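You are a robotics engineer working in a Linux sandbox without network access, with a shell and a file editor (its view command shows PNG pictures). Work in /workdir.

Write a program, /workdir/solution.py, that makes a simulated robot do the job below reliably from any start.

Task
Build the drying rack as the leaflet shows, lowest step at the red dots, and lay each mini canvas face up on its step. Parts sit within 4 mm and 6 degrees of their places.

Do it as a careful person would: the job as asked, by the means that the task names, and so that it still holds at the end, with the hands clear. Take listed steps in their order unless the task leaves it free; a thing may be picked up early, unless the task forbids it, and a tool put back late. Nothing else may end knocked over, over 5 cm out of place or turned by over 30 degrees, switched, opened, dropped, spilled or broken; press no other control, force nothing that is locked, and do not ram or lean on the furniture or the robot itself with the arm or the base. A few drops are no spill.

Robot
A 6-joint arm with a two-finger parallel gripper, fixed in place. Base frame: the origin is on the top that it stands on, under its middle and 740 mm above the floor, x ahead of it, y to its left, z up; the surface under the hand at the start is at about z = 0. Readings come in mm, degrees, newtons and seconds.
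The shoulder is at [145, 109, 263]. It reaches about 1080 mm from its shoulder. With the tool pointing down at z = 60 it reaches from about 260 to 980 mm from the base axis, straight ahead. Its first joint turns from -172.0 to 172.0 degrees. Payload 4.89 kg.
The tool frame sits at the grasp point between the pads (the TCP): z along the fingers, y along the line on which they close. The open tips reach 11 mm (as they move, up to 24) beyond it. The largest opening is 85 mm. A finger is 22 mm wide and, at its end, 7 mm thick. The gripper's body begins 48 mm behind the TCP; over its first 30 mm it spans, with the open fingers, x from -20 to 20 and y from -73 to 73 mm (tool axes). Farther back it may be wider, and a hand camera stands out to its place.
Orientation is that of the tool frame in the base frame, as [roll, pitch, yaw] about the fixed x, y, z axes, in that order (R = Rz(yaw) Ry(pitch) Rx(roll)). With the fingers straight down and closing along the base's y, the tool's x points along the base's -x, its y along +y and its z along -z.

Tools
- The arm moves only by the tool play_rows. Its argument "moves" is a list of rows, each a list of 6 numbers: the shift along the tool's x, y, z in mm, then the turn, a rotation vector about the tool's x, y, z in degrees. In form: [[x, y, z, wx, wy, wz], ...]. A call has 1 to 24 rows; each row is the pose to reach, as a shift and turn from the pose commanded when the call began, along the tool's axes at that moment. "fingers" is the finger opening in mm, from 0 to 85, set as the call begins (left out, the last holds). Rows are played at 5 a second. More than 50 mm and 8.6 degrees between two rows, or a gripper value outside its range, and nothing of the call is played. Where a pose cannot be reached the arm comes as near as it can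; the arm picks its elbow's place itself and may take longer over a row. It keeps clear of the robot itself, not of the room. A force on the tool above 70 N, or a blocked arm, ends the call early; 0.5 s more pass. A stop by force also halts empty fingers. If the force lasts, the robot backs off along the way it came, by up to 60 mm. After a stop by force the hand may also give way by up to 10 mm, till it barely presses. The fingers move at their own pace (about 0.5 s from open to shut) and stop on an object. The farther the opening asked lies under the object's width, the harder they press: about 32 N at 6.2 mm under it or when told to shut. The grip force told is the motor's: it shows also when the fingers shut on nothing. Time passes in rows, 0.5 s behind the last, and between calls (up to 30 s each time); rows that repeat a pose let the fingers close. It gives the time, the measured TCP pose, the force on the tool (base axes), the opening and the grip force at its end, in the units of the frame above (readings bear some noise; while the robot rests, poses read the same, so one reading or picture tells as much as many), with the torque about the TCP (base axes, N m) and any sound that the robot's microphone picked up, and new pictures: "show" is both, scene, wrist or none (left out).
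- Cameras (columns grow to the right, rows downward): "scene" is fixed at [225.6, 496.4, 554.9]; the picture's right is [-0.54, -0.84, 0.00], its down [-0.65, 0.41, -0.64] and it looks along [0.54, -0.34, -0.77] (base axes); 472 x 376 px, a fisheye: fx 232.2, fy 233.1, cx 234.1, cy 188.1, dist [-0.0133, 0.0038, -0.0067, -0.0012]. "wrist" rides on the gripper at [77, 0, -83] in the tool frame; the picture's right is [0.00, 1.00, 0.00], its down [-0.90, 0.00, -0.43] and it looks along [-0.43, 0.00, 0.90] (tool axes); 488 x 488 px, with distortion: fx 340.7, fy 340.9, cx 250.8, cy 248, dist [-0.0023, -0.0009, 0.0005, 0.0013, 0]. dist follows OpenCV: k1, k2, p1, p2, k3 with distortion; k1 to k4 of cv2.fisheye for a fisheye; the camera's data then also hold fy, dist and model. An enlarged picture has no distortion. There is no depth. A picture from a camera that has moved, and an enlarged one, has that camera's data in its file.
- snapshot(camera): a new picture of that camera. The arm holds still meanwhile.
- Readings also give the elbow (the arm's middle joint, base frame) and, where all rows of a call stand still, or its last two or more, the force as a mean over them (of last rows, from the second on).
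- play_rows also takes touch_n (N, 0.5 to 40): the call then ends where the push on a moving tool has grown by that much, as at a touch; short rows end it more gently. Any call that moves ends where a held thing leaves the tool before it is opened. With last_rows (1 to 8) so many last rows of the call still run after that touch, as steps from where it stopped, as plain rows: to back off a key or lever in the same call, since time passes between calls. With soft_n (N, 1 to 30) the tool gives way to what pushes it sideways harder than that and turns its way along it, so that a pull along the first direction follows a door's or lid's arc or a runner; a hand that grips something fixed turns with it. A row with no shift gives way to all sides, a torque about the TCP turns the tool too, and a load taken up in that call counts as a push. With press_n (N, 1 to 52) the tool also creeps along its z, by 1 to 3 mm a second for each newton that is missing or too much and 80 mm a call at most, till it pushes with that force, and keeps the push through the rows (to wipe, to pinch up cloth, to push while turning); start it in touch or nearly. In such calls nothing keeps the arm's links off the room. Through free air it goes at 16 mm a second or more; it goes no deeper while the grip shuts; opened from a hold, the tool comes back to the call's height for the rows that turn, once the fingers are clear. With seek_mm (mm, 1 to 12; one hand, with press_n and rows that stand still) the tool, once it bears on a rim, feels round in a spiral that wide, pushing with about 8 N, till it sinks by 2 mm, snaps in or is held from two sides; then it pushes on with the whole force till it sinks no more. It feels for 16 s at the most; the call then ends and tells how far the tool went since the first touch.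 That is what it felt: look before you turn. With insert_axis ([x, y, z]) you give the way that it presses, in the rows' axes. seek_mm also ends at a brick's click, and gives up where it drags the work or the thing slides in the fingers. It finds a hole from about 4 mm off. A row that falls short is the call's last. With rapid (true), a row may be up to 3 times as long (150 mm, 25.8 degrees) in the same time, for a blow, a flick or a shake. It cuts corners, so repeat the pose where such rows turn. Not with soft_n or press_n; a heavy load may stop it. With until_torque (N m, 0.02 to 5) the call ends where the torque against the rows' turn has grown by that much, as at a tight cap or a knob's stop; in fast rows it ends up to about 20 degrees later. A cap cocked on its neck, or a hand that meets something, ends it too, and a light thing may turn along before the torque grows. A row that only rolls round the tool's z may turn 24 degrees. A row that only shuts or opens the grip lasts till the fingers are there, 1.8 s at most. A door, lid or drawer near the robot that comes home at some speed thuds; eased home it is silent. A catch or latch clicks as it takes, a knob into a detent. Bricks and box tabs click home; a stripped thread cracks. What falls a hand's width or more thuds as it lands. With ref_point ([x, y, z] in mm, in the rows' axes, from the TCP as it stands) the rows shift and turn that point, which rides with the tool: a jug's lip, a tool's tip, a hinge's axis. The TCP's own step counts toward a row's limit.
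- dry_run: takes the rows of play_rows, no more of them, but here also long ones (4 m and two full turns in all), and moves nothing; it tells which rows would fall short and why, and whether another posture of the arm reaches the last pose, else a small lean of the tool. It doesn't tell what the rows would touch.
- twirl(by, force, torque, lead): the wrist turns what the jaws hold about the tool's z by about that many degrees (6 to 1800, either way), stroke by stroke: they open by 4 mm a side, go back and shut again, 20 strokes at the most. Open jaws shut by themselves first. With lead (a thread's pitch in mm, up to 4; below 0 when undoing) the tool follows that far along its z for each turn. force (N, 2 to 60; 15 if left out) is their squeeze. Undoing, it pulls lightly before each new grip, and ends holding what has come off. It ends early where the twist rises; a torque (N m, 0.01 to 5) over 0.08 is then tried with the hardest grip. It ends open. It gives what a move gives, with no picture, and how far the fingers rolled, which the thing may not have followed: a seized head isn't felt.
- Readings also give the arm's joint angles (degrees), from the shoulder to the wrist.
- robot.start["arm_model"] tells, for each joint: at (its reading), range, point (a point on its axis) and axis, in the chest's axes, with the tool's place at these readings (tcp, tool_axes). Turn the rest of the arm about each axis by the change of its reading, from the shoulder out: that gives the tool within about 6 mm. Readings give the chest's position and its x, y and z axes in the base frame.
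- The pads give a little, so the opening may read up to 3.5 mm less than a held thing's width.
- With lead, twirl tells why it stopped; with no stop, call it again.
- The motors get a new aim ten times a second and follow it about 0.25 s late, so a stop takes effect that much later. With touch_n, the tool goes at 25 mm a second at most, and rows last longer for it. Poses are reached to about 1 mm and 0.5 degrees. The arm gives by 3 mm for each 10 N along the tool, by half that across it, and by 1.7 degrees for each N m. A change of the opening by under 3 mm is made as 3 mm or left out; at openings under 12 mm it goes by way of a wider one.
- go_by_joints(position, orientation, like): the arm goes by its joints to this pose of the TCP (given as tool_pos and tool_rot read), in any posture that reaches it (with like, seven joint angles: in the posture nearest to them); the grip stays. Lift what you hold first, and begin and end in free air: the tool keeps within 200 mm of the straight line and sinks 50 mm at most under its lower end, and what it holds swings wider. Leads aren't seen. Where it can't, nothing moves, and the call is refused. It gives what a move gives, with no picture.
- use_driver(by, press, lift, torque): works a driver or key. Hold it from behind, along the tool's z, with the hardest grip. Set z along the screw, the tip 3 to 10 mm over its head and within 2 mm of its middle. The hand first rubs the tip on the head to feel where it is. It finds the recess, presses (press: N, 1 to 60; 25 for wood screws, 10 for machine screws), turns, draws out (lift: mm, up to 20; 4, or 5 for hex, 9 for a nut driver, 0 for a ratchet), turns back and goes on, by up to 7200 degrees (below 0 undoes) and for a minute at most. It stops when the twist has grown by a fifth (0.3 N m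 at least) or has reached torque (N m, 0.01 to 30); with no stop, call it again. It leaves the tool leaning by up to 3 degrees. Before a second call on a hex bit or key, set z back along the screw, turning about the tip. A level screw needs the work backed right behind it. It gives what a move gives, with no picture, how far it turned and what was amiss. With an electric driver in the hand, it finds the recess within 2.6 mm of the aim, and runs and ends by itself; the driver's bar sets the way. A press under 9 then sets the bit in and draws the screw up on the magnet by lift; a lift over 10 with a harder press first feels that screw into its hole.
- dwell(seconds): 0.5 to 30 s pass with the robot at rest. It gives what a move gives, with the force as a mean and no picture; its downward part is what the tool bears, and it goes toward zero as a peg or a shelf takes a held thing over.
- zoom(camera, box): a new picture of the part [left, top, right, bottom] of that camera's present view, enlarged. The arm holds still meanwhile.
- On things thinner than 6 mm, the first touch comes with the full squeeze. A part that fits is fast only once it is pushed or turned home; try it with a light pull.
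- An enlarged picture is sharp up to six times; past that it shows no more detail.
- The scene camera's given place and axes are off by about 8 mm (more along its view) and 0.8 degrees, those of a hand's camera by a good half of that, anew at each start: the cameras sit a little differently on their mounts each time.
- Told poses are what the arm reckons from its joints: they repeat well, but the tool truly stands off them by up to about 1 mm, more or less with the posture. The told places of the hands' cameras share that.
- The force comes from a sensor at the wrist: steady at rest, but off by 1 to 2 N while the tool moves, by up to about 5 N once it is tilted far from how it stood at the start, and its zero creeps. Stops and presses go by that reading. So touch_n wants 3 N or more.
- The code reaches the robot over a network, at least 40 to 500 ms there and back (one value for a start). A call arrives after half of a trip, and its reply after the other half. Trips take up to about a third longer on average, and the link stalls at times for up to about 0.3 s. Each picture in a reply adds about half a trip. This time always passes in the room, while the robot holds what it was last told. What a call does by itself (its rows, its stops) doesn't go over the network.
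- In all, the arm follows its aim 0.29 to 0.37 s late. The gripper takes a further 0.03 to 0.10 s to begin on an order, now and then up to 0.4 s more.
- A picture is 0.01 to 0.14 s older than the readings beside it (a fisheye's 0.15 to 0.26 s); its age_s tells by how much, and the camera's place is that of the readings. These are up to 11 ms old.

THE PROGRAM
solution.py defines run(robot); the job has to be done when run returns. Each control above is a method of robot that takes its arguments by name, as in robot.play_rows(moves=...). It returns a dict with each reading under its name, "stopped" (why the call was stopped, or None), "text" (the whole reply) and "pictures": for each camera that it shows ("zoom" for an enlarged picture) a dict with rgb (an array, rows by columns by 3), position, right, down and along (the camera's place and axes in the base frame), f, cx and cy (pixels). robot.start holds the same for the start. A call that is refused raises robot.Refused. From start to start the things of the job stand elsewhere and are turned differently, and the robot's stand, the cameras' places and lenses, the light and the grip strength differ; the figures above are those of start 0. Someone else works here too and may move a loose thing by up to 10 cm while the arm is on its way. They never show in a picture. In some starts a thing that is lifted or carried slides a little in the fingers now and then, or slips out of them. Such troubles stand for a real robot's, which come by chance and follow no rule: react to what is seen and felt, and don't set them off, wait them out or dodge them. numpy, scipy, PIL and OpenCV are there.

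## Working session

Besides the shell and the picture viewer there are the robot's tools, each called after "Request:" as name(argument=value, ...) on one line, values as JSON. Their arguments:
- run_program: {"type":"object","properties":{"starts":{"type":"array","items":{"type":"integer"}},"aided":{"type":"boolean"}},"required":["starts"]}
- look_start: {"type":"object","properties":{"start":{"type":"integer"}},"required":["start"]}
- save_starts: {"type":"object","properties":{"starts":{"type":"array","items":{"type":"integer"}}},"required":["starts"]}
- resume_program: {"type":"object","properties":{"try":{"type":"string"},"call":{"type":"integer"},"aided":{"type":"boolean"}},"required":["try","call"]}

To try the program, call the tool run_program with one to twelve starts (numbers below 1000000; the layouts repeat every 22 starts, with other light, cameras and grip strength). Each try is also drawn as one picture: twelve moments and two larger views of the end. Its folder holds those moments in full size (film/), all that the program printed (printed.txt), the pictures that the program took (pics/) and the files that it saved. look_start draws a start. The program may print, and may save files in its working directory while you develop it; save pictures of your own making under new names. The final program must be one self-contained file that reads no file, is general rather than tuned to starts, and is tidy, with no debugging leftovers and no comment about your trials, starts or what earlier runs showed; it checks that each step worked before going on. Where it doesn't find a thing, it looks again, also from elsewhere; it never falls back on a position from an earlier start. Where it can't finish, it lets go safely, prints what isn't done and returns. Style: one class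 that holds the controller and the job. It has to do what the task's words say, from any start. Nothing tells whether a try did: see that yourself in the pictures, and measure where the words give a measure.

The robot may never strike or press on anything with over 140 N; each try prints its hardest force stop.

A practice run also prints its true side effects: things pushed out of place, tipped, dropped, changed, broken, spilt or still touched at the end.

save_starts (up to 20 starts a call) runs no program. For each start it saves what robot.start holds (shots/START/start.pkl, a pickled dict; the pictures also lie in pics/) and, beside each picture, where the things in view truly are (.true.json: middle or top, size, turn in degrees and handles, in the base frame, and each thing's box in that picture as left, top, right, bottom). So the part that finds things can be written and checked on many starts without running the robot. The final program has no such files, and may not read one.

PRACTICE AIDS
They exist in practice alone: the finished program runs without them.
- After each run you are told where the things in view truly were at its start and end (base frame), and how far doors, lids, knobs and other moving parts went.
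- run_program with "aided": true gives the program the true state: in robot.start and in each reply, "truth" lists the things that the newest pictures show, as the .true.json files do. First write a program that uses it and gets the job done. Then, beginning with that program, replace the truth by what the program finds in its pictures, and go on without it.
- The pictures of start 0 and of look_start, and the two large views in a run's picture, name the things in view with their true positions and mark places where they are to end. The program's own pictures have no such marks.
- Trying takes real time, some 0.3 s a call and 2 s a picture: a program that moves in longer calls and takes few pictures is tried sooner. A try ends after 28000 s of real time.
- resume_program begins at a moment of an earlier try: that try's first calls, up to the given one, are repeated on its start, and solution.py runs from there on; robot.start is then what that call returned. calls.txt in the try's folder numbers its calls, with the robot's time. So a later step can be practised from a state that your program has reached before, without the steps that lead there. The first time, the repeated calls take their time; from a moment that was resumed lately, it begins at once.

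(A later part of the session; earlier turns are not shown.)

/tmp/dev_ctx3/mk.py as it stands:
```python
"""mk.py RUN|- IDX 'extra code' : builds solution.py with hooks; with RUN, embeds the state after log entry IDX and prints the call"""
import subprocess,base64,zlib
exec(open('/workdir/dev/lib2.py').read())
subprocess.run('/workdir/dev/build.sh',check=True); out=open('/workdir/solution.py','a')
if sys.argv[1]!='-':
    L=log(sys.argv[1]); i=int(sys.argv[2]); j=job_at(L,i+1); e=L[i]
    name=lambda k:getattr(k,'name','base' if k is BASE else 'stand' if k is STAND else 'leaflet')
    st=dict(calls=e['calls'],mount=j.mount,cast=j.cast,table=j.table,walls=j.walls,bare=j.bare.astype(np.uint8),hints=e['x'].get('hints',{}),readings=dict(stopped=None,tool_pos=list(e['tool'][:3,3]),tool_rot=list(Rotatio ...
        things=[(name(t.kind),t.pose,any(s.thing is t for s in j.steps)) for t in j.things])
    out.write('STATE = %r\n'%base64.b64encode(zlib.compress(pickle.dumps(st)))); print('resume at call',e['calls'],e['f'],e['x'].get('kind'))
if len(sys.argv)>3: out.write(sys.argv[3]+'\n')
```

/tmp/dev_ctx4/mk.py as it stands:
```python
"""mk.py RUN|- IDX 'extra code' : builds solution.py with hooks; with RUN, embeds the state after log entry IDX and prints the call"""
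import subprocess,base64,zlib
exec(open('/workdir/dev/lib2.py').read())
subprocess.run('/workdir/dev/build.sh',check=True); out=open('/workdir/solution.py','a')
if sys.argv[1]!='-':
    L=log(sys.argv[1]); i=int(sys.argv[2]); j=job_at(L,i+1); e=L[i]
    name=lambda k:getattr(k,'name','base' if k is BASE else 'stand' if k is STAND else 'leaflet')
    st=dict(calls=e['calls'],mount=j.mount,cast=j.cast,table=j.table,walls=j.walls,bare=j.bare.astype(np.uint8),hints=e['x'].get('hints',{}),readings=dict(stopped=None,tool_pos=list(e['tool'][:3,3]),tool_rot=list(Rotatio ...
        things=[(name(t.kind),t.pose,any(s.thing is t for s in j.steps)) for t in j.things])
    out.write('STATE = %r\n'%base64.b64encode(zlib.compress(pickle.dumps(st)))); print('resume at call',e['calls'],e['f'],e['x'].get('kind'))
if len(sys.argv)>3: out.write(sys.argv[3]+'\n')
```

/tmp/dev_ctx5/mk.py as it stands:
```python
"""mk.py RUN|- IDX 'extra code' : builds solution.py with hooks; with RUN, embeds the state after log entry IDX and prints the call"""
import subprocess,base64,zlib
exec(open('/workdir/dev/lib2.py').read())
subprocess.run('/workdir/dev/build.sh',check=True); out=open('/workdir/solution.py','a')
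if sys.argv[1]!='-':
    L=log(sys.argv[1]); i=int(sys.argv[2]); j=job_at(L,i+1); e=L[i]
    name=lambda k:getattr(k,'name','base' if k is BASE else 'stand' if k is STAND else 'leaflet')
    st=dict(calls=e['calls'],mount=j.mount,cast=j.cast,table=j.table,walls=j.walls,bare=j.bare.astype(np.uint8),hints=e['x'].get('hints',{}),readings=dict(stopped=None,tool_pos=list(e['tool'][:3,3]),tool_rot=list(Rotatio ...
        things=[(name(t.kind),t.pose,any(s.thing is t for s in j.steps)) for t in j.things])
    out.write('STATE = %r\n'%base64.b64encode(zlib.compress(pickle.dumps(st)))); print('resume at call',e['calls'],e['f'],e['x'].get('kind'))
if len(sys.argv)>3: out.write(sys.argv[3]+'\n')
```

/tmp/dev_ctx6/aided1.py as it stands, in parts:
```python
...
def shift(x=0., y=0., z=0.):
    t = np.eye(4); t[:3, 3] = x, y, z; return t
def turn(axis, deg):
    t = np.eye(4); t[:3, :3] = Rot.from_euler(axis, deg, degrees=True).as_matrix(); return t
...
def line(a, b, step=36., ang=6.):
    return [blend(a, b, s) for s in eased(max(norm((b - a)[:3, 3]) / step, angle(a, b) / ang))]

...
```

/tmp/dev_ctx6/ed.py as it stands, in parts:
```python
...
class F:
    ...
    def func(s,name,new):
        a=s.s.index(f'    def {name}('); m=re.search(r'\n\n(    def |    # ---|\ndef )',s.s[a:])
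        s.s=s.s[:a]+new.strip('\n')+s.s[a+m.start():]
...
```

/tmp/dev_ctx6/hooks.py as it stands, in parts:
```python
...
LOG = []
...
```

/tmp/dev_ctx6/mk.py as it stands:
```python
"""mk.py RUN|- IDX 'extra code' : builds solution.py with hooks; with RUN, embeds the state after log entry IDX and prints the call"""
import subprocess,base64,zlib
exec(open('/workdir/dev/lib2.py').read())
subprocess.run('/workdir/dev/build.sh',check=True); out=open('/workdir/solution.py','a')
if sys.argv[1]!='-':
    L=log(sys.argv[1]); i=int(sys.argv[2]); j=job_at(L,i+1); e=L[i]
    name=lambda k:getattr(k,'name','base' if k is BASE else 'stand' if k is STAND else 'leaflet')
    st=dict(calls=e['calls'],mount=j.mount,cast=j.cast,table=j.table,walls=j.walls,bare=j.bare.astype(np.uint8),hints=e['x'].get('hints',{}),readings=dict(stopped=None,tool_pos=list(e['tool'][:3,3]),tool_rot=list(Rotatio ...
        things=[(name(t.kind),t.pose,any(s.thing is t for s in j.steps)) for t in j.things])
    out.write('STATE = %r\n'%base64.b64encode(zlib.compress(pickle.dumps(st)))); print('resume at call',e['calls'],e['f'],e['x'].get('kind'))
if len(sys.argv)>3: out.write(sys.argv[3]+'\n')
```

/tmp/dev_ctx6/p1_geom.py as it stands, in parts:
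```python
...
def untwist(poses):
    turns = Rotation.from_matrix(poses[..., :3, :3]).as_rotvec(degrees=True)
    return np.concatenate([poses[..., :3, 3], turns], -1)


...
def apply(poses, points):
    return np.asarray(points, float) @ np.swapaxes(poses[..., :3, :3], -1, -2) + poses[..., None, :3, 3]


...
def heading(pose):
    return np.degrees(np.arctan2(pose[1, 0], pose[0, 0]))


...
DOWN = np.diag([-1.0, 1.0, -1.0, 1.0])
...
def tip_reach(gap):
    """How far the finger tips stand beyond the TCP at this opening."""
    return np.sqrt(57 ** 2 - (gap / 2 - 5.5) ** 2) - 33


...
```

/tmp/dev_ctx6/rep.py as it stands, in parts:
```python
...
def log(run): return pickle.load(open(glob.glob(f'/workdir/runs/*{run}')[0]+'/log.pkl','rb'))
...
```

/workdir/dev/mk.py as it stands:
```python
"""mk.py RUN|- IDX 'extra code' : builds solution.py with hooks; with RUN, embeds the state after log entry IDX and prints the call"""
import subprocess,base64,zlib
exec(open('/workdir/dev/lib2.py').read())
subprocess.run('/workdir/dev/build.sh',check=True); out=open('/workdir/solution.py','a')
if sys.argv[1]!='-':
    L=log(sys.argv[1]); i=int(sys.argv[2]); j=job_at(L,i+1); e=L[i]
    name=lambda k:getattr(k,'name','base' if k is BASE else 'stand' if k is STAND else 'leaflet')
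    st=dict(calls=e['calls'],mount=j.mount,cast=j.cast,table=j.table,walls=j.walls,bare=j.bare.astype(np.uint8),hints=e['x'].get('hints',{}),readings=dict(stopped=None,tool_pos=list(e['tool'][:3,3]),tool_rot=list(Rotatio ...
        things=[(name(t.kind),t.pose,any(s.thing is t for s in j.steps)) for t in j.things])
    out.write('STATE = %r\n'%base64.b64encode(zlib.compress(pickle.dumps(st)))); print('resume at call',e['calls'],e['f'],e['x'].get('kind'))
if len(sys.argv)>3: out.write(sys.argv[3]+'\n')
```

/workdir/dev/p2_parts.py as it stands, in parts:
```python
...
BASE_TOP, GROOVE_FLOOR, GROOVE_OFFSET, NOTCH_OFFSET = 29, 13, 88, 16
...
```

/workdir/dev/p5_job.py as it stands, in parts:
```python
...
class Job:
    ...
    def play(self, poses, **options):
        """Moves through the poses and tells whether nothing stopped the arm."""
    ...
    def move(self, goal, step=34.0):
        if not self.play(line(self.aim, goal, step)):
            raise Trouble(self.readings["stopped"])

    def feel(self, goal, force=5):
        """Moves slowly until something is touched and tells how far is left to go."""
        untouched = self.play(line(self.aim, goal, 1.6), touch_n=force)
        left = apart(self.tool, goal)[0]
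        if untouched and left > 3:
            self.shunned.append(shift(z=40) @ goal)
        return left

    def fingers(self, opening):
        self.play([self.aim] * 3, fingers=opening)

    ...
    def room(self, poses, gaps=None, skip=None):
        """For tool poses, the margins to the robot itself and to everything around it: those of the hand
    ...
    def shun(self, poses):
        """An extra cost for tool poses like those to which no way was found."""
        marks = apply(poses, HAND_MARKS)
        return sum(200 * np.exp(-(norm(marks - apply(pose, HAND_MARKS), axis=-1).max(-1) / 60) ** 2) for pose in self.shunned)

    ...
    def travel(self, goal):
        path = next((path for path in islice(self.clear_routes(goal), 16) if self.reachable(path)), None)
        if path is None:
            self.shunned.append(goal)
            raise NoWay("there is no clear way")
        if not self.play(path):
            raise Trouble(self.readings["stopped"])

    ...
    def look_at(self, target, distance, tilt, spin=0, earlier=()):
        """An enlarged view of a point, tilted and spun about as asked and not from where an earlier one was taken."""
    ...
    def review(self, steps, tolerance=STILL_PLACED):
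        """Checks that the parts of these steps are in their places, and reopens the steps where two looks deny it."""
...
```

```bash
cd /workdir && python3 - <<'E'
exec(open('dev/lib2.py').read())
for r in ('043_start127','043_start105','043_start149','043_start171'):
    L=log(r); print(r)
    for i,e in enumerate(L):
        if e['f']=='play' and e['x']['opt'].get('touch_n')==30:
            for k in (i-2,i-1,i): print('  ',k,L[k]['x']['opt'],np.round(L[k]['tool'][:3,3],1),np.round(Rotation.from_matrix(L[k]['tool'][:3,:3]).as_euler('xyz',True),1),L[k]['gap'],L[k]['force'],L[k]['stopped'])
        if e['f']=='slide_base': print('   slide',e['x']['d'],np.round(e['x']['rack'][:3,3],1),round(heading(e['x']['rack']),1))
E
sed -n '120,135p' runs/043_start127/calls.txt | cut -c1-260
```

```text
043_start127
   212 {'touch_n': 5} [ 327.2 -233.    47.9] [-179.9   -0.2  135. ] 60.1 [-0.7, -0.4, 1.0] stopped in row 12: the force on the tool changed by as much as was asked; the commanded pose now lies on the row's line, as far along as the tool got
   213 {} [ 327.6 -232.    48.8] [180.    0.3 135. ] 60.1 [-0.2, -0.4, -0.5] None
   214 {'touch_n': 30} [ 358.  -264.4   52.5] [178.8   0.2 137. ] 64.4 [1.9, -2.3, 5.7] stopped in row 8: the force on the tool passed its limit at 176 N (the readings are from after the stop); the commanded pose is now the measured one
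   slide 42 [ 291.3 -196.9    0.3] -45.1
   234 {'touch_n': 5} [ 352.1 -257.8   47.8] [-179.9   -0.2  135. ] 60.3 [-0.4, -0.2, 1.6] stopped in row 12: the force on the tool changed by as much as was asked; the commanded pose now lies on the row's line, as far along as the tool got
   235 {} [ 351.8 -258.    48.8] [180.    0.3 135. ] 60.3 [-0.6, -0.4, 0.2] None
   236 {'touch_n': 30} [ 361.3 -266.5   49. ] [180.   0. 135.] 60.8 [-5.7, 5.7, 3.8] None
   slide 7 [ 296.  -201.7    0.3] -45.1
043_start105
   152 {'touch_n': 5} [ 327.5 -232.8   47.9] [180.    0.1 134.9] 60.0 [-1.2, -0.4, 1.0] stopped in row 12: the force on the tool changed by as much as was asked; the commanded pose now lies on the row's line, as far along as the tool got
   153 {} [ 327.2 -232.6   48.9] [-179.9    0.1  134.8] 60.0 [-0.9, -0.2, -0.1] None
   154 {'touch_n': 30} [ 361.2 -266.1   49.7] [-179.9   -0.3  134.8] 60.4 [-6.9, 5.6, 3.1] None
   slide 43 [ 295.9 -201.3   -0.2] -45.0
043_start149
   212 {'touch_n': 5} [ 327.3 -233.4   48. ] [-179.9   -0.2  135.1] 60.1 [0.0, -0.5, 0.3] stopped in row 11: the force on the tool changed by as much as was asked; the commanded pose now lies on the row's line, as far along as the tool got
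   213 {} [ 326.5 -232.8   49.2] [-179.8    0.3  135. ] 60.1 [0.3, 0.1, -0.4] None
   214 {'touch_n': 30} [ 360.5 -265.6   50. ] [-179.8    0.   135. ] 60.3 [-6.6, 6.3, 4.7] None
   slide 42 [ 294.4 -199.8   -0.3] -45.0
   234 {'touch_n': 5} [ 355.1 -261.3   48.4] [-179.9    0.2  -44.9] 60.1 [0.4, 0.4, 0.2] stopped in row 11: the force on the tool changed by as much as was asked; the commanded pose now lies on the row's line, as far along as the tool got
   235 {} [ 354.9 -259.8   49.2] [-179.8    0.3  -44.9] 60.1 [0.0, -0.1, -0.9] None
   236 {'touch_n': 30} [ 361.5 -265.7   49.7] [-179.9    0.6  -45. ] 60.3 [-6.1, 5.7, 2.0] None
   slide 3 [ 295.8 -201.2   -0.3] -45.0
043_start171
   290 {'touch_n': 5} [ 328.2 -231.2   47.3] [179.8   0.  135.1] 59.8 [0.0, -0.2, 1.0] stopped in row 12: the force on the tool changed by as much as was asked; the commanded pose now lies on the row's line, as far along as the tool got
   291 {} [ 328.  -231.3   48.4] [179.8   0.  135.1] 59.8 [0.0, -0.2, 0.3] None
   292 {'touch_n': 30} [ 361.4 -263.7   48.8] [179.9  -0.3 135.1] 60.5 [-6.6, 5.9, 4.2] None
   slide 42 [ 295.1 -198.1    0.4] -44.8
120 208.7 s play_rows
121 208.9 s dry_run
122 214.2 s play_rows
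123 215.5 s play_rows
124 217.6 s play_rows
125 220.7 s play_rows
126 222.2 s play_rows
127 227.8 s play_rows
128 230.2 s play_rows
129 232.0 s play_rows
130 233.3 s play_rows
131 235.5 s play_rows
132 236.0 s dry_run
133 239.7 s play_rows
134 240.0 s zoom
135 240.6 s dry_run
```

```bash
cd /workdir && python3 dev/rep.py 043_start127 203 215 | cut -c1-150; cat > /tmp/s1.py <<'E'
def SCRIPT(j):
    B = j.base.pose
    v = j.look_at(apply(B, [(105, 70, 32)])[0], 170, (-40, -40))
    r = j.robot.zoom(camera='wrist', box=[190, 150, 310, 270])
    v = j.look_at(apply(B, [(105, 70, 32)])[0], 170, (40, -10))
    r = j.robot.zoom(camera='wrist', box=[190, 150, 310, 270])
    back = B[:3, 0]
    tool = B @ shift(86, 0, BASE_TOP) @ turn("z", 180) @ DOWN @ shift(z=-tip_reach(60))
    j.fingers(60); j.travel(shift(z=40) @ tool); j.move(shift(z=12) @ tool, 8); j.feel(shift(z=-3) @ tool)
    start = shift(z=j.tool[2, 3] - tool[2, 3] + 1) @ tool; j.move(start)
    for d in range(3, 52, 3):
        ok = j.play([shift(*back * (d - 1.5)) @ start, shift(*back * d) @ start], touch_n=30)
        rel = untwist(inv(B) @ j.tool @ inv(start) @ B); F = B[:3, :3].T @ j.readings['ft_force']
        print(d, np.round(inv(B)[:3, :3] @ (j.tool - start)[:3, 3], 1), np.round(rel[3:], 1), j.gap, np.round(F, 1), np.round(B[:3, :3].T @ j.readings['torque'], 2), (j.readings['stopped'] or '')[:70])
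E
python3 dev/mk.py 043_start127 206 "$(cat /tmp/s1.py)"
```

```text
204  search violet 34 [1.15]
205  fit violet canvas [34, 35] q0.72 moved [ 5.7  1.5  0.   0.   0.  -1.2] [-0.0 0.2 -0.5 p0.0 y-0.2]
206 INSPECT t206 call 119 cpu1 
207  play {'fingers': 60} left [-0.1  0.3 -0.5] gap 60.1 [-1.8, 0.9, 1.1]  
212  play {'touch_n': 5} left [-0.2 -0.8  3.1] gap 60.1 [-0.7, -0.4, 1.0] stopped in row 12: the force on the tool 
214  play {'touch_n': 30} left [-4.8  3.2  3.6] gap 64.4 [1.9, -2.3, 5.7] stopped in row 8: the force on the tool  
1763 solution.py
resume at call 119 inspect violet canvas
```

Request:
resume_program(try="043_start127", call=119, aided=true)

```text
start 127: the program ran to its end; ended at 268 s after 36 calls; force stops 0; side effects: dry base is still touched; picture: runs/044_start127/film.png
truly, at the start (base frame, mm): drip tray middle [92.0, -297.0, 15.0], turned -137.0 degrees; stepped side middle [434.0, -50.0, 72.0], turned -133.0 degrees; stepped side middle [404.0, -83.0, 72.0], turned -133.0 degrees; wooden rail middle [400.0, 195.0, 14.0], turned -110.0 degrees; wooden rail middle [434.0, 183.0, 14.0], turned -110.0 degrees; wooden rail middle [468.0, 170.0, 14.0], turned -110.0 degrees; wooden rail middle [501.0, 158.0, 14.0], turned -110.0 degrees; wooden rail middle [535.0, 145.0, 14.0], turned -110.0 degrees; wooden rail middle [569.0, 133.0, 14.0], turned -110.0 degrees; magenta mini canvas middle [140.0, -601.0, 9.0], turned -126.0 degrees; violet mini canvas middle [-167.0, -351.0, 9.0], turned 17.0 degrees; leaflet middle [395.0, -413.0, 133.0], turned -136.0 degrees
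truly, at the end (base frame, mm): drip tray middle [92.0, -297.0, 15.0], turned -137.0 degrees; stepped side middle [434.0, -50.0, 72.0], turned -133.0 degrees; stepped side middle [404.0, -83.0, 72.0], turned -133.0 degrees; wooden rail middle [400.0, 195.0, 14.0], turned -110.0 degrees; wooden rail middle [434.0, 183.0, 14.0], turned -110.0 degrees; wooden rail middle [468.0, 170.0, 14.0], turned -110.0 degrees; wooden rail middle [501.0, 158.0, 14.0], turned -110.0 degrees; wooden rail middle [535.0, 145.0, 14.0], turned -110.0 degrees; wooden rail middle [569.0, 133.0, 14.0], turned -110.0 degrees; violet mini canvas middle [-167.0, -351.0, 9.0], turned 17.0 degrees; oak base middle [298.0, -203.0, 18.0], turned -135.0 degrees; leaflet middle [399.0, -416.0, 133.0], turned -136.0 degrees; side stand middle [419.0, -67.0, 13.0], turned -133.0 degrees
3 [ 2.6  0.6 -0.1] [ 0.  -0.2 -0.1] 60.1 [-0.1 -0.7 -0.1] [ 0.1  -0.03 -0.01] 
6 [ 5.8  0.2 -0.3] [ 0.  -0.2 -0.1] 60.1 [ 0.2 -0.5 -0.2] [ 0.06  0.04 -0.01] 
9 [ 7.2 -0.1 -0.2] [ 0.  -0.   0.1] 60.1 [-5.6 -1.6  1.4] [-0.    0.1   0.07] 
12 [11.3  0.7  0. ] [ 0.1  0.1 -0. ] 60.3 [-9.  -0.8  6.6] [ 0.1   0.13 -0.04] 
15 [14.   0.6  0.6] [ 0.   0.1 -0.1] 60.3 [-7.8 -0.3  2.4] [-0.01  0.07  0.  ] 
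18 [17.1  0.2  0.8] [ 0.  -0.  -0.1] 60.3 [-8.  -0.5  5.6] [0.06 0.11 0.01] 
21 [20.6  0.   0.9] [ 0.   0.1 -0.1] 60.3 [-8.1  0.3  3.9] [-0.1  -0.01 -0.2 ] 
24 [23.9 -0.3  0.7] [ 0.   0.4 -0.1] 60.3 [-8.3  0.5  3.9] [-0.05  0.09 -0.07] 
27 [25.6 -0.2  0.8] [ 0.   0.5 -0.1] 60.3 [-8.8 -0.1  2.5] [-0.    0.04 -0.05] 
30 [30.6  0.3  0.3] [ 0.2 -0.1 -0.1] 60.3 [-9.5  0.1  4.9] [ 0.04  0.02 -0.02] 
33 [33.5  0.  -0.3] [ 0.2 -0.1 -0.1] 60.3 [-9.  -1.6  4.4] [ 0.03  0.06 -0.02] 
36 [36.7  0.  -0.1] [ 0.3 -0.1 -0.1] 60.3 [-7.6 -0.4  2.9] [ 0.06  0.08 -0.02] 
39 [39.9  0.2  0.1] [ 0.2 -0.2 -0.1] 60.3 [-7.8 -0.1  4.7] [0.04 0.07 0.11] 
42 [43.2  0.5  0.4] [ 0.2 -0.1 -0.1] 60.3 [-8.5 -0.3  3.9] [-0.04  0.04 -0.05] 
45 [46.1  0.6  0.1] [ 0.3 -0.2 -0.1] 60.3 [-8.8 -0.1  4.1] [0.11 0.08 0.01] 
48 [48.4  0.1 -0.3] [ 0.3 -0.1 -0.1] 60.3 [-8.4  0.8  2.9] [ 0.02  0.08 -0.06] 
51 [51.6  0.5  0.2] [ 0.2 -0.1 -0.2] 60.3 [-7.1 -0.3  3.2] [0.11 0.1  0.07]
```

```bash
cd /workdir && ls runs/044_start127/pics | tail; python3 - <<'E'
import cv2,glob,numpy as np
f=sorted(glob.glob('runs/044_start127/pics/*zoom*.png'))[-4:]; print(f)
im=[cv2.resize(cv2.imread(x),(600,600)) for x in f]
cv2.imwrite('/tmp/rim.png',np.vstack([np.hstack(im[:2]),np.hstack(im[2:])]))
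E
```

```text
144_zoom.json
144_zoom.png
149_zoom.json
149_zoom.png
150_zoom.json
150_zoom.png
153_zoom.json
153_zoom.png
154_zoom.json
154_zoom.png
['runs/044_start127/pics/149_zoom.png', 'runs/044_start127/pics/150_zoom.png', 'runs/044_start127/pics/153_zoom.png', 'runs/044_start127/pics/154_zoom.png']
```

View /tmp/rim.png

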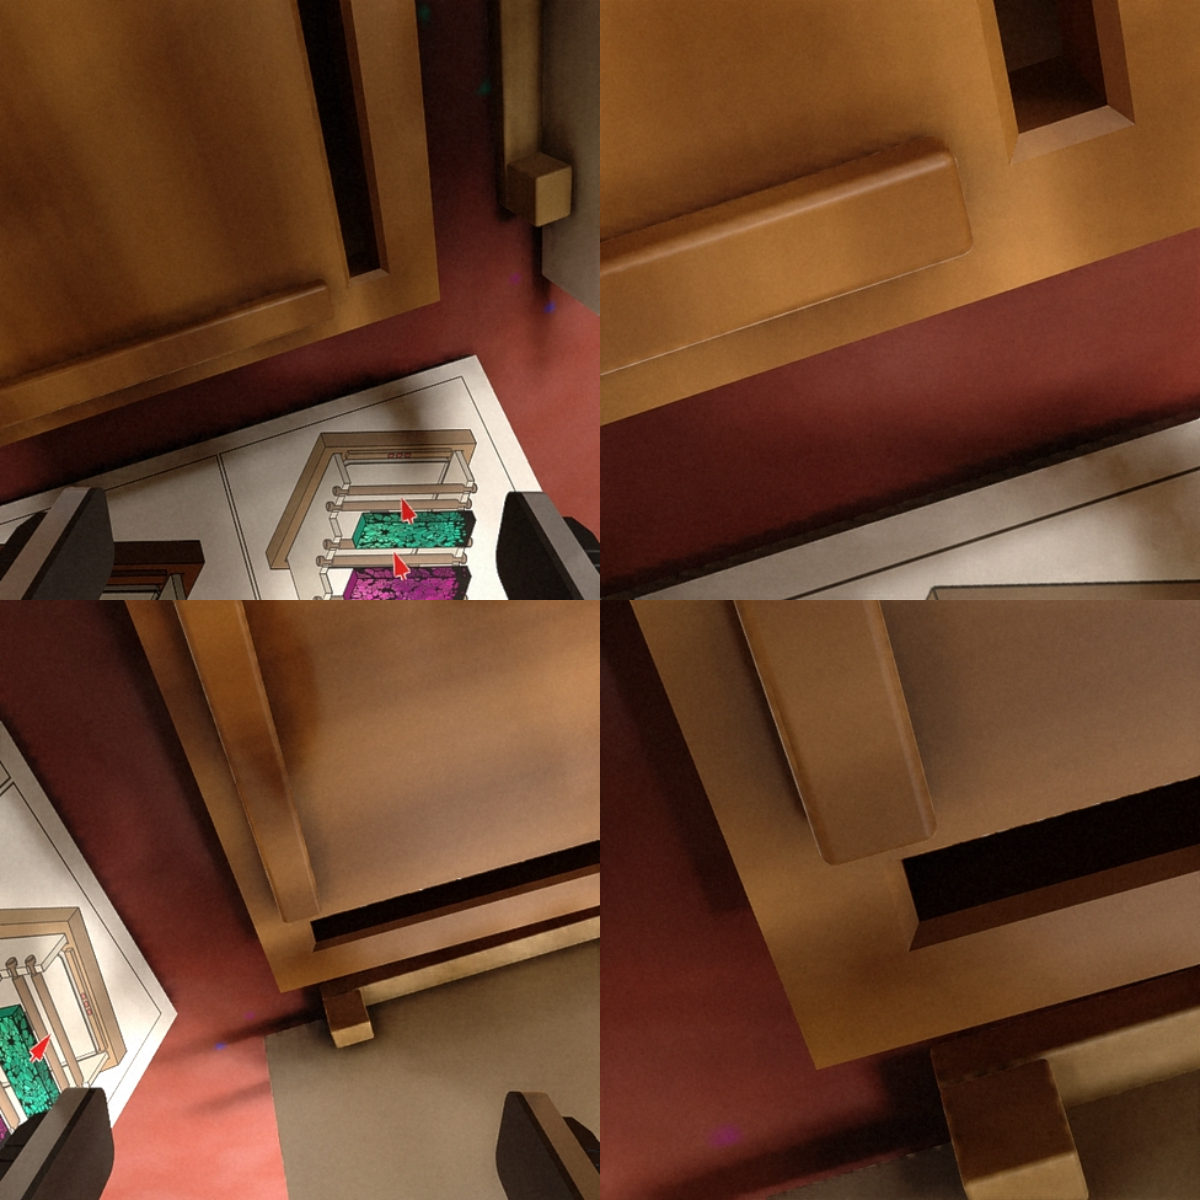

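```bash
cd /workdir && python3 - <<'E'
import sys; sys.path.insert(0,'/workdir/dev'); from ed import F
with F('p5_job') as f:
    f.func('slide_base','''
    def slide_base(self, distance):
        """Draws the base straight back by its rear rim."""
        opening, width = 26, 12
        tools = np.array([self.base.pose @ shift(109, 0, BASE_TOP + 0.7) @ turn("z", spin) @ DOWN
                          @ shift(z=-tip_reach(width)) for spin in (90, -90)])
        self.fingers(opening)
        tool = tools[np.argmax(np.minimum(self.room(shift(z=40) @ tools), 60).sum(0) - self.shun(shift(z=40) @ tools))]
        self.travel(shift(z=40) @ tool)
        self.move(shift(z=12) @ tool, 8)
        if self.feel(tool) < 1.5:
            self.fingers(width - 7)
            if abs(self.gap + 1.5 - width) < 3:
                start = self.tool
                self.feel(shift(*self.base.pose[:3, 0] * (distance + 1)) @ tool, 30)
                self.base.pose = shift(*(self.tool - start)[:2, 3]) @ self.base.pose
            self.fingers(opening)
        self.move(shift(z=50) @ self.aim, 10)
        self.review([])
''')
E
cat > /tmp/s1.py <<'E'
def SCRIPT(j):
    for d in (38, -39, 38, -39, 38, -39, 38, -39, 41):
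        n = len(LOG); B = j.base.pose
        j.slide_base(d)
        for e in LOG[n:]:
            if e['f'] == 'play' and e['x']['opt'].get('touch_n') == 30:
                print(d, np.round(e['tool'][:3, 3] - e['x']['goal'][:3, 3], 1), e['gap'], np.round(B[:3, :3].T @ e['force'], 1), (e['stopped'] or '')[:70], np.round(j.base.pose[:2, 3], 1), round(heading(j.base.pose), 1))
E
python3 dev/mk.py 043_start127 206 "$(cat /tmp/s1.py)"
```

```text
1764 solution.py
resume at call 119 inspect violet canvas
```

Request:
resume_program(try="043_start127", call=119, aided=true)

```text
start 127: the program ran to its end; ended at 550 s after 165 calls; force stops 3, the hardest at 70 N; side effects: none; picture: runs/045_start127/film.png
truly, at the start (base frame, mm): drip tray middle [92.0, -297.0, 15.0], turned -137.0 degrees; stepped side middle [434.0, -50.0, 72.0], turned -133.0 degrees; stepped side middle [404.0, -83.0, 72.0], turned -133.0 degrees; wooden rail middle [400.0, 195.0, 14.0], turned -110.0 degrees; wooden rail middle [434.0, 183.0, 14.0], turned -110.0 degrees; wooden rail middle [468.0, 170.0, 14.0], turned -110.0 degrees; wooden rail middle [501.0, 158.0, 14.0], turned -110.0 degrees; wooden rail middle [535.0, 145.0, 14.0], turned -110.0 degrees; wooden rail middle [569.0, 133.0, 14.0], turned -110.0 degrees; magenta mini canvas middle [140.0, -601.0, 9.0], turned -126.0 degrees; violet mini canvas middle [-167.0, -351.0, 9.0], turned 17.0 degrees; leaflet middle [395.0, -413.0, 133.0], turned -136.0 degrees
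truly, at the end (base frame, mm): drip tray middle [92.0, -297.0, 15.0], turned -137.0 degrees; stepped side middle [434.0, -50.0, 72.0], turned -133.0 degrees; stepped side middle [404.0, -83.0, 72.0], turned -133.0 degrees; wooden rail middle [400.0, 195.0, 14.0], turned -110.0 degrees; wooden rail middle [434.0, 183.0, 14.0], turned -110.0 degrees; wooden rail middle [468.0, 170.0, 14.0], turned -110.0 degrees; wooden rail middle [501.0, 158.0, 14.0], turned -110.0 degrees; wooden rail middle [535.0, 145.0, 14.0], turned -110.0 degrees; wooden rail middle [569.0, 133.0, 14.0], turned -110.0 degrees; violet mini canvas middle [-167.0, -351.0, 9.0], turned 17.0 degrees; leaflet middle [395.0, -413.0, 133.0], turned -136.0 degrees; oak base middle [262.0, -160.0, 18.0], turned -135.0 degrees; side stand middle [419.0, -67.0, 13.0], turned -133.0 degrees
38 [-1.5  2.4 -0.5] 12.0 [-5.5 -0.  -0.1]  [ 292.5 -196. ] -45.1
-39 [ 0.8 -0.9 -0. ] 12.0 [ 6.2  0.4 -0.3]  [ 266.4 -170.3] -45.1
38 [-1.3  2.2 -0.7] 12.0 [-5.2 -0.4 -0. ]  [ 291.7 -195. ] -44.9
-39 [ 1.5 -1.1  0.2] 12.0 [ 6.4 -0.5 -0.3]  [ 266.2 -168.4] -44.9
38 [-9.5 10.5 -0.8] 12.0 [1.8 0.7 0.3] stopped in row 21: the force on the tool passed its limit at 70 N (the [ 283.4 -184.3] -45.1
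-39 [ 1.5 -1.3  0.8] 12.0 [ 5.8 -0.3 -0.3]  [ 257.8 -157.9] -45.1
38 [-6.2  6.9 -0.7] 12.0 [ 3.5 -0.7  0. ] stopped in row 24: the force on the tool passed its limit at 70 N (the [ 279. -178.] -45.1
-39 [ 1.  -1.4 -0.1] 12.0 [ 4.8 -0.3  1. ]  [ 253.1 -152.1] -45.1
41 [-20.5  21.   -0.7] 12.0 [ 3.3 -1.  -0.1] stopped in row 12: the force on the tool passed its limit at 70 N (the [ 261.8 -159.6] -45.2
```

```bash
cd /workdir && cat > /tmp/s1.py <<'E'
def SCRIPT(j):
    B = j.base.pose; back = B[:3, 0]
    tool = B @ shift(109, 0, BASE_TOP + 0.7) @ turn("z", 90) @ DOWN @ shift(z=-tip_reach(12))
    t2 = B @ shift(109, 0, BASE_TOP + 0.7) @ turn("z", -90) @ DOWN @ shift(z=-tip_reach(12))
    j.fingers(26)
    tools = np.array([tool, t2]); tool = tools[np.argmax(np.minimum(j.room(shift(z=40) @ tools), 60).sum(0))]
    j.travel(shift(z=40) @ tool); j.move(shift(z=12) @ tool, 8); j.feel(tool); j.fingers(5)
    shown = 0
    for step, lift in ((1.6, 0), (5, 0), (1.6, 2), (0.8, 0)):
        out = []
        for k in range(12):
            goal = shift(z=lift) @ shift(*back * (32 if k % 2 == 0 else 0)) @ tool
            ok = j.play(line(j.aim, goal, step), touch_n=30)
            F = B[:3, :3].T @ j.readings['ft_force']
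            out.append(f"{F[0]:.0f}/{F[2]:.0f}" if ok else f"STOP({back @ (j.tool - tool)[:3, 3]:.0f},{j.readings['stopped'].split('limit at')[-1][:6]})")
            if not ok and shown < 1: shown += 1; print(j.readings['text'][:700])
        print(step, lift, ' '.join(out), j.gap)
    j.fingers(26); j.move(shift(z=50) @ j.aim, 10)
E
python3 dev/mk.py 043_start127 206 "$(cat /tmp/s1.py)"
```

```text
1764 solution.py
resume at call 119 inspect violet canvas
```

Request:
resume_program(try="043_start127", call=119, aided=false)

```text
start 127: the program ran to its end; ended at 545 s after 115 calls; force stops 1, the hardest at 70 N; side effects: none; picture: runs/046_start127/film.png
truly, at the start (base frame, mm): drip tray middle [92.0, -297.0, 15.0], turned -137.0 degrees; stepped side middle [434.0, -50.0, 72.0], turned -133.0 degrees; stepped side middle [404.0, -83.0, 72.0], turned -133.0 degrees; wooden rail middle [400.0, 195.0, 14.0], turned -110.0 degrees; wooden rail middle [434.0, 183.0, 14.0], turned -110.0 degrees; wooden rail middle [468.0, 170.0, 14.0], turned -110.0 degrees; wooden rail middle [501.0, 158.0, 14.0], turned -110.0 degrees; wooden rail middle [535.0, 145.0, 14.0], turned -110.0 degrees; wooden rail middle [569.0, 133.0, 14.0], turned -110.0 degrees; magenta mini canvas middle [140.0, -601.0, 9.0], turned -126.0 degrees; violet mini canvas middle [-167.0, -351.0, 9.0], turned 17.0 degrees; leaflet middle [395.0, -413.0, 133.0], turned -136.0 degrees
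truly, at the end (base frame, mm): drip tray middle [92.0, -297.0, 15.0], turned -137.0 degrees; stepped side middle [434.0, -50.0, 72.0], turned -133.0 degrees; stepped side middle [404.0, -83.0, 72.0], turned -133.0 degrees; wooden rail middle [400.0, 195.0, 14.0], turned -110.0 degrees; wooden rail middle [434.0, 183.0, 14.0], turned -110.0 degrees; wooden rail middle [468.0, 170.0, 14.0], turned -110.0 degrees; wooden rail middle [501.0, 158.0, 14.0], turned -110.0 degrees; wooden rail middle [535.0, 145.0, 14.0], turned -110.0 degrees; wooden rail middle [569.0, 133.0, 14.0], turned -110.0 degrees; violet mini canvas middle [-167.0, -351.0, 9.0], turned 17.0 degrees; oak base middle [271.0, -171.0, 18.0], turned -135.0 degrees; leaflet middle [395.0, -413.0, 133.0], turned -136.0 degrees; side stand middle [419.0, -67.0, 13.0], turned -133.0 degrees; rail cradle middle [484.0, 164.0, 7.0], turned -20.0 degrees
1.6 0 -3/-0 5/-0 -6/-0 6/0 -5/-0 4/-0 -5/-0 6/-0 -5/-0 6/0 -5/0 4/-0 12.0
5 0 -4/-0 5/0 -5/0 4/0 -5/-0 6/-0 -5/-0 6/-0 -5/-0 5/0 -5/-0 5/-0 12.0
1.6 2 -3/-5 4/-5 -7/1 5/-2 -6/-2 4/-4 -4/-3 5/-2 -5/-2 5/-2 -6/-2 4/-3 12.0
time: 447.1
tool_pos: [356.1, -260.7, 53.3]
tool_rot: [179.8, 0.0, -135.1]
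ft_force: [2.6, -2.3, -5.4]
torque: [-0.05, -0.04, -0.08]
finger_gap: 12.0
grip_force: 16.6
joint angles: [-61.2, 19.1, 0.0, 141.1, 160.0, 90.0, -106.1]
elbow: [132.9, -118.8, 664.9]
joints allow a turn about the tool's z of: [280.0, -70.0]
chest position: [0.1, -0.0, 262.9]
chest axes: [[1.0, 0.0, -0.0001], [0.0, 1.0, 0.0001], [0.0001, -0.0001, 1.0]]
stops so far: 1, the hardest at 70 N
stopped in row 23: the force on the tool passed its limit at 70 N (the readings are from after the stop); the commanded pose is now the measured one
0.8 0 -8/2 7/1 STOP(17, 70 N ) 5/-3 -5/-2 6/-2 -6/-2 6/-1 -6/-2 6/-2 -4/-3 6/-2 12.0
```

```bash
cd /workdir && python3 - <<'E'
import sys; sys.path.insert(0,'/workdir/dev'); from ed import F
with F('p5_job') as f:
    f.rep("(distance + 1)) @ tool, 30)","(distance + 2)) @ tool, 30)")
    f.rep('''        start = self.base.pose
        for _ in range(3):''','''        start = self.base.pose
        for _ in range(6):''')
E
for r in 043_start105 043_start171 043_start149; do echo == $r; python3 dev/rep.py $r 0 3000 | sed -n '/PLAN violet/,$p' | grep -vE "search|hunt" | cut -c1-190 | head -42; done
```

```text
== 043_start105
778 PLAN violet canvas True grip [  67.1    6.1  -14.7   65.    19.9 -133.2] to [ 345.7 -251.4  151.2   -0.    -0.    44.8] cpu0
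779  play {'fingers': 85} left [0.  0.1 0. ] gap 85.0 [0.3, -0.3, 0.8]  
785  fit violet canvas [90] q0.66 moved [ 0.4  0.5 -0.  -0.   0.   0. ] [1.1 0.2 -0.5 p0.0 y-0.2]
786  fit violet canvas [90] q0.55 moved [-0.1 -0.   0.  -0.  -0.  -0. ] [-7.0 0.2 -0.5 p0.0 y-0.2]
788  play {'touch_n': 5} left [-0.4 -0.4  0.1] gap 85.0 [-0.7, 3.0, 2.5]  
789  play {'fingers': 43.8} left [-0.3 -0.3  1.2] gap 55.6 [-0.4, 2.9, 5.5]  
793  fit violet canvas [91] q0.22 moved [-0.1 -1.2 -0.4  0.1  0.1 -0.2] [-12.9 -16.3 1.7 p0.0 y-15.3]
794  fit violet canvas [91] q0.32 moved [ 17.2   0.4 -11.3  -0.1   4.2   0.1] [4.2 -19.4 -9.2 p4.1 y-15.0]
795  fit violet canvas [91] q0.00 moved [ 0. -0. -0.  0.  0. -0.] [-64.9 -1.4 -50.1 p79.9 y-17.6]
796  fit violet canvas [91] q0.37 moved [  7.2  -0.9  17.   -0.1 -13.4  -0.1] [-28.4 -12.2 -42.9 p46.5 y-15.7]
797  fit violet canvas [91] q0.41 moved [13.8  0.3  0.9  0.   0.8  0. ] [-18.6 -13.5 -42.0 p40.7 y-15.5]
798  fit violet canvas [91] q0.29 moved [21.9  0.8 -2.6 -0.   0.7  0. ] [1.2 -18.3 -27.3 p20.6 y-15.3]
799  fit violet canvas [91] q0.18 moved [ 8.1  0.8  0.8 -0.  -8.2  0. ] [-6.5 -15.8 25.9 p-28.3 y-14.9]
800  fit violet canvas [91] q0.24 moved [ 6.6  0.1 -5.6  0.  -0.1 -0.1] [-13.3 -14.6 40.9 p-40.2 y-14.9]
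801  fit violet canvas [91] q0.37 moved [ 4.6  0.7  1.   0.  -3.   0. ] [-33.8 -8.2 60.0 p-63.1 y-14.3]
802  fit violet canvas [91] q0.29 moved [ -7.    1.  -21.2   0.    5.6   0. ] [-33.7 -8.1 53.9 p-74.5 y-13.4]
804 DO t1042 call 436 cpu8 Trouble('the violet canvas slid in the fingers')
806  fit violet canvas [92] q0.20 moved [-0.2 -1.2 -0.4  0.2  0.1 -0.2] [-13.0 -16.3 1.7 p-0.0 y-15.3]
807  fit violet canvas [92] q0.31 moved [ 14.7   0.4 -10.4  -0.1   3.3   0.1] [1.8 -18.7 -8.3 p3.2 y-15.1]
808  fit violet canvas [92] q0.00 moved [ 0. -0. -0.  0.  0. -0.] [-64.9 -1.4 -50.1 p79.9 y-17.6]
809  fit violet canvas [92] q0.46 moved [ 9.3 -1.1 -2.3 -0.2  3.6 -0.1] [-43.5 -8.3 -54.4 p63.5 y-16.3]
810  fit violet canvas [92] q0.42 moved [ 2.5  0.4  0.5 -0.   2.6  0. ] [-27.3 -11.1 -35.0 p42.5 y-15.5]
811  fit violet canvas [92] q0.31 moved [18.7 -0.4  8.2 -0.  -4.   0. ] [1.6 -19.5 -16.1 p15.9 y-15.3]
812  fit violet canvas [92] q0.23 moved [ 3.1 -0.5  7.2  0.  -8.2 -0. ] [-13.5 -15.3 30.2 p-28.3 y-14.9]
813  fit violet canvas [92] q0.27 moved [ 9.2  0.7 -7.1 -0.  -1.   0.1] [-10.3 -14.7 41.4 p-41.1 y-14.7]
814  fit violet canvas [92] q0.34 moved [ 4.   0.5  2.   0.  -2.5  0.1] [-34.9 -8.2 60.0 p-62.6 y-14.2]
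815  fit violet canvas [92] q0.31 moved [ -0.8  -0.6 -16.6  -0.    5.2  -0. ] [-37.4 -8.6 60.8 p-74.9 y-13.7]
819  play {} left [-642.  -244.6  133.1] gap 44.4 [-1.0, 3.1, 2.1] stopped in row 23: the held thing left t Trouble('the violet canvas slipped out')
820 TRAVEL t1060 call 440 cpu9 Trouble('the violet canvas slipped out')
848  fit violet canvas [95, 96, 97, 98] q0.74 moved [ 1.  -0.7  4.6  0.   0.   0.7] [-0.2 -0.6 -0.8 p-0.0 y179.6]
849  fit violet canvas [95, 96, 97, 98] q0.74 moved [-7.  -0.7  4.6  0.   0.   0.7] [-0.2 -0.6 -0.8 p-0.0 y179.6]
858 RECOVER cpu9  [(array([   8.9, -289.3,    8.2]), 'tilt 179 yaw 25')] truth [([9.0, -290.0, 9.0], 25.0, 180)]
869  fit rail [99, 100] q0.64 moved [-0.1  0.4 -0.1 -0.   0.  -0.1] [0.2 0.0 -0.3 p0.0 y-0.3]
870  fit rail [99, 100] q0.64 moved [-0.1  0.4 -0.2 -0.   0.1 -0.1] [0.2 0.0 -0.4 p0.1 y-0.3]
871  fit rail [99, 100] q0.64 moved [ 4. -0. -0.  0.  0.  0.] [0.2 0.0 -0.3 p0.0 y-0.3]
872  fit rail [99, 100] q0.62 moved [-0.2  0.3 -0.2  0.  -0.  -0.2] [-0.0 0.5 -0.4 p-0.0 y-0.4]
873  fit rail [99, 100] q0.62 moved [-0.2  0.3 -0.4  0.  -0.  -0.1] [-0.0 0.4 -0.5 p-0.1 y-0.4]
874  fit rail [99, 100] q0.62 moved [ 3.9  0.  -0.   0.  -0.  -0. ] [-0.1 0.5 -0.4 p-0.0 y-0.4]
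875  fit green canvas [99, 100] q0.67 moved [ 0.2 -0.9 -0.  -0.   0.  -0.3] [0.3 0.2 0.2 p-0.0 y-0.6]
876  fit green canvas [99, 100] q0.67 moved [ 0.3 -0.9 -0.  -0.   0.  -0.4] [0.3 0.1 0.2 p-0.0 y-0.6]
877  fit green canvas [99, 100] q0.58 moved [ 0.4  0.  -0.   0.  -0.   0.1] [-9.3 0.3 0.2 p-0.0 y-0.5]
878  fit magenta canvas [99, 100] q0.60 moved [ 0.3 -0.6 -0.   0.  -0.   0.2] [-0.6 -0.1 0.2 p-0.0 y-0.0]
== 043_start171
1038 PLAN violet canvas True grip [  67.1    6.1  -14.7   65.    19.9 -133.2] to [ 345.7 -249.4  151.8    0.1   -0.3   45.2] cpu0
1039  play {'fingers': 85} left [0.  0.1 0. ] gap 84.7 [-0.8, 1.3, 0.0]  
1045  fit violet canvas [126] q0.60 moved [-0.3 -0.5 -0.  -0.   0.   0. ] [-1.6 -0.3 -0.5 p0.0 y0.1]
1046  fit violet canvas [126] q0.60 moved [-0.5 -0.   0.  -0.  -0.   0.1] [1.9 -0.3 -0.5 p0.0 y0.1]
1048  play {'touch_n': 5} left [0.9 0.5 0.7] gap 84.7 [0.0, 0.4, 0.5]  
1049  play {'fingers': 43.8} left [1.  0.5 0.7] gap 44.4 [0.4, 0.9, 0.5]  
1050  play {'fingers': 85} left [1.  0.5 0.6] gap 85.0 [0.3, 0.8, 0.3]  
1052 PICK t1171 call 568 cpu6 Trouble('the violet canvas is not where it was')
1053 DO t1171 call 568 cpu6 Trouble('the violet canvas is not where it was')
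1081  fit violet canvas [129, 130, 131, 132] q0.57 moved [ 8.2  0.2 -6.2  0.   0.   1.1] [-1.4 -0.4 -0.7 p0.0 y-0.2]
1082  fit violet canvas [129, 130, 131, 132] q0.57 moved [ 0.2  0.2 -6.2  0.   0.   1.1] [-1.3 -0.4 -0.7 p0.0 y-0.2]
1091  fit violet canvas [129, 130, 131, 132] q0.56 moved [ 2.5  1.2 -0.   0.   0.  -2.1] [-1.4 -0.3 -0.5 p0.0 y-0.1]
1092 RECOVER cpu10  [(array([-178.7, -344.1,    8.2]), 'tilt 1 yaw -158')] truth [([-180.0, -345.0, 9.0], 22.0, 0)]
1093 PLAN t1225 call 590 cpu0 NoGrip('the violet canvas cannot be gripped')
1094 DO t1225 call 590 cpu15 NoGrip('the violet canvas cannot be gripped')
1122  fit violet canvas [135, 136, 137, 138] q0.58 moved [ 7.6  0.4 -2.5  0.   0.   1.3] [-1.9 -0.3 -0.2 p0.0 y-0.3]
1123  fit violet canvas [135, 136, 137, 138] q0.58 moved [-0.3  0.4 -2.6  0.   0.   1.3] [-1.8 -0.3 -0.2 p0.0 y-0.3]
1132  fit violet canvas [135, 136, 137, 138] q0.58 moved [ 2.3  1.2  0.   0.   0.  -2.3] [-1.6 -0.4 -0.5 p0.0 y-0.3]
1133 RECOVER cpu10  [(array([-178.1, -343.9,    8.8]), 'tilt 1 yaw -158')] truth [([-180.0, -345.0, 9.0], 22.0, 0)]
1134 PLAN t1271 call 610 cpu0 NoGrip('the violet canvas cannot be gripped')
1135 DO t1271 call 610 cpu11 NoGrip('the violet canvas cannot be gripped')
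1163  fit violet canvas [141, 142, 143, 144] q0.55 moved [ 7.6  0.4 -5.9  0.   0.   1.1] [-1.3 -0.5 -0.7 p0.0 y-0.2]
1164  fit violet canvas [141, 142, 143, 144] q0.55 moved [-0.3  0.3 -6.   0.   0.   1.1] [-1.2 -0.5 -0.8 p0.0 y-0.2]
1173  fit violet canvas [141, 142, 143, 144] q0.55 moved [ 2.6  1.1 -0.   0.   0.  -2.2] [-1.4 -0.5 -0.5 p0.0 y-0.2]
1174 RECOVER cpu10  [(array([-178.9, -344. ,    8.2]), 'tilt 0 yaw -158')] truth [([-180.0, -345.0, 9.0], 22.0, 0)]
1175 PLAN t1317 call 630 cpu0 NoGrip('the violet canvas cannot be gripped')
1176 DO t1317 call 630 cpu11 NoGrip('the violet canvas cannot be gripped')
1204  fit violet canvas [147, 148, 149, 150] q0.55 moved [ 9.3  0.  -6.1  0.   0.   1.1] [-1.7 -0.3 -0.3 p0.0 y-0.2]
1205  fit violet canvas [147, 148, 149, 150] q0.55 moved [ 1.4  0.  -6.1  0.   0.   1.1] [-1.6 -0.3 -0.4 p0.0 y-0.2]
1214  fit violet canvas [147, 148, 149, 150] q0.55 moved [ 2.4  1.2  0.   0.   0.  -2.2] [-1.5 -0.4 -0.5 p0.0 y-0.2]
1215 RECOVER cpu10  [(array([-178.4, -344. ,    8.6]), 'tilt 1 yaw -158')] truth [([-180.0, -345.0, 9.0], 22.0, 0)]
1216 PLAN t1362 call 650 cpu0 NoGrip('the violet canvas cannot be gripped')
1217 DO t1362 call 650 cpu10 NoGrip('the violet canvas cannot be gripped')
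== 043_start149
793 PLAN violet canvas True grip [  67.1    6.1  -14.7   65.    19.9 -133.2] to [ 345.9 -251.1  151.1    0.     0.    45. ] cpu0
794  play {'fingers': 85} left [0.  0.2 0.1] gap 85.0 [1.4, -0.3, 0.3]  
800  fit violet canvas [97] q0.69 moved [ 0.7  0.6 -0.  -0.   0.   0.1] [1.8 0.3 -0.5 p0.0 y-0.2]
801  fit violet canvas [97] q0.54 moved [-0.3 -0.   0.  -0.   0.  -0. ] [-5.5 0.3 -0.5 p0.0 y-0.2]
803  play {'touch_n': 5} left [ 0.2 -0.9 -0.1] gap 84.8 [0.1, -0.5, -0.6]  
804  play {'fingers': 43.8} left [ 0.6 -1.1  1.3] gap 55.1 [1.7, 0.6, 4.2]  
808  fit violet canvas [98] q0.23 moved [-0.2 -0.9 -0.6  0.1  0.1 -0.1] [-13.6 -16.7 1.1 p0.4 y-16.1]
809  fit violet canvas [98] q0.30 moved [ 18.    0.6 -10.3  -0.1   3.3   0.1] [4.3 -20.2 -8.7 p3.6 y-15.9]
810  fit violet canvas [98] q0.00 moved [ 0. -0.  0.  0. -0. -0.] [-65.7 -0.7 -50.1 p80.3 y-15.7]
811  fit violet canvas [98] q0.49 moved [10.3 -0.4 -0.1 -0.   3.5 -0. ] [-42.0 -8.0 -54.4 p63.8 y-15.9]
812  fit violet canvas [98] q0.41 moved [21.4 -0.  -5.3 -0.   3.  -0. ] [-18.0 -14.5 -52.1 p43.3 y-16.0]
813  fit violet canvas [98] q0.28 moved [20.1  0.3  9.9 -0.  -7.8  0. ] [2.8 -20.1 -15.4 p12.5 y-16.0]
814  fit violet canvas [98] q0.21 moved [  3.9   0.7  11.9   0.  -10.2   0. ] [-14.5 -14.8 34.6 p-29.9 y-16.0]
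815  fit violet canvas [98] q0.26 moved [ 14.    0.4 -12.7  -0.   -0.1   0. ] [-3.8 -18.1 39.8 p-39.8 y-16.0]
816  fit violet canvas [98] q0.37 moved [ 4.   0.1  3.9  0.  -4.1 -0. ] [-36.8 -9.0 60.9 p-63.8 y-16.2]
817  fit violet canvas [98] q0.27 moved [ -2.4  -0.3 -17.   -0.    2.2  -0.1] [-37.5 -9.3 59.1 p-77.5 y-16.6]
819 DO t977 call 476 cpu7 Trouble('the violet canvas slid in the fingers')
821  fit violet canvas [99] q0.48 moved [ 0.2 -0.4 -0.  -0.   0.  -0. ] [-41.9 -8.0 -54.6 p63.8 y-16.0]
822  fit violet canvas [99] q0.48 moved [ 3.2 -0.2  0.1 -0.  -0.5  0. ] [-40.4 -8.2 -57.3 p63.3 y-15.9]
826  play {} left [-671.4 -180.6  127.4] gap 44.5 [0.2, -1.3, -0.9] stopped in row 20: the held thing left t Trouble('the violet canvas slipped out')
827 TRAVEL t994 call 480 cpu11 Trouble('the violet canvas slipped out')
855  fit violet canvas [102, 103, 104, 105] q0.64 moved [-2.3  0.1 -2.3 -0.   0.   2.2] [-0.7 -0.5 0.1 p0.0 y180.0]
856  fit violet canvas [102, 103, 104, 105] q0.58 moved [-2.5  0.2 -1.8 -0.   0.   2.3] [-8.4 -0.3 0.6 p0.0 y-180.0]
865  fit violet canvas [102, 103, 104, 105] q0.63 moved [-4.3 -4.2  0.   0.  -0.  -1. ] [-0.7 -0.7 -0.5 p-0.0 y0.0]
866 RECOVER cpu13  [(array([ -34.8, -299.4,    8.5]), 'tilt 0 yaw -82')] truth [([-34.0, -300.0, 9.0], 98.0, 0)]
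877  fit rail [106, 107] q0.64 moved [ 0.3  0.1  0.1 -0.   0.  -0.1] [-0.6 -0.3 -0.2 p0.1 y-0.1]
878  fit rail [106, 107] q0.64 moved [ 0.3  0.1  0.2  0.   0.1 -0.1] [-0.6 -0.3 -0.1 p0.1 y-0.1]
879  fit rail [106, 107] q0.64 moved [-4.  0.  0.  0.  0. -0.] [-0.5 -0.3 -0.2 p0.1 y-0.1]
880  fit rail [106, 107] q0.63 moved [ 0.1 -0.1  0.1  0.   0.  -0. ] [-0.7 0.1 -0.3 p0.1 y0.0]
881  fit rail [106, 107] q0.63 moved [ 0.2 -0.1  0.1 -0.   0.1 -0. ] [-0.7 0.1 -0.2 p0.1 y0.0]
882  fit rail [106, 107] q0.63 moved [ 3.9  0.   0.   0.  -0.  -0. ] [-0.8 0.1 -0.3 p0.1 y0.0]
883  fit green canvas [106, 107] q0.66 moved [-0.8 -0.1  0.   0.   0.   0. ] [-0.4 0.3 0.1 p0.0 y0.1]
884  fit green canvas [106, 107] q0.67 moved [-0.9 -0.1  0.   0.   0.   0.1] [-0.5 0.3 0.1 p0.0 y0.1]
885  fit green canvas [106, 107] q0.66 moved [-6. -0.  0.  0.  0.  0.] [-0.4 0.3 0.1 p0.0 y0.1]
886  fit magenta canvas [106, 107] q0.63 moved [-0.6 -0.3  0.   0.  -0.  -0.1] [-0.8 -0.4 0.1 p0.0 y-0.1]
887  fit magenta canvas [106, 107] q0.63 moved [-0.7 -0.3  0.   0.  -0.  -0.1] [-0.9 -0.4 0.1 p0.0 y-0.1]
888  fit magenta canvas [106, 107] q0.63 moved [ 4.9 -0.   0.   0.  -0.  -0. ] [-0.9 -0.4 0.1 p0.0 y-0.1]
890 PLAN violet canvas True grip [-72.5   0.  -12.3   0.   64.    0. ] to [ 345.9 -251.1  151.1    0.     0.    45. ] cpu0
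891  play {'fingers': 61} left [0.  0.2 0. ] gap 61.1 [1.6, -0.4, -0.8]  
897  fit violet canvas [108] q0.61 moved [-1.3  0.5 -0.   0.  -0.  -0.2] [-1.9 -0.2 -0.5 p-0.0 y-0.1]
898  fit violet canvas [108] q0.53 moved [-0. -0.  0. -0.  0.  0.] [5.0 -0.3 -0.5 p-0.0 y-0.1]
900  play {'touch_n': 5} left [ 0.7 -0.5  0.2] gap 61.1 [1.6, -1.4, 0.3]  
```

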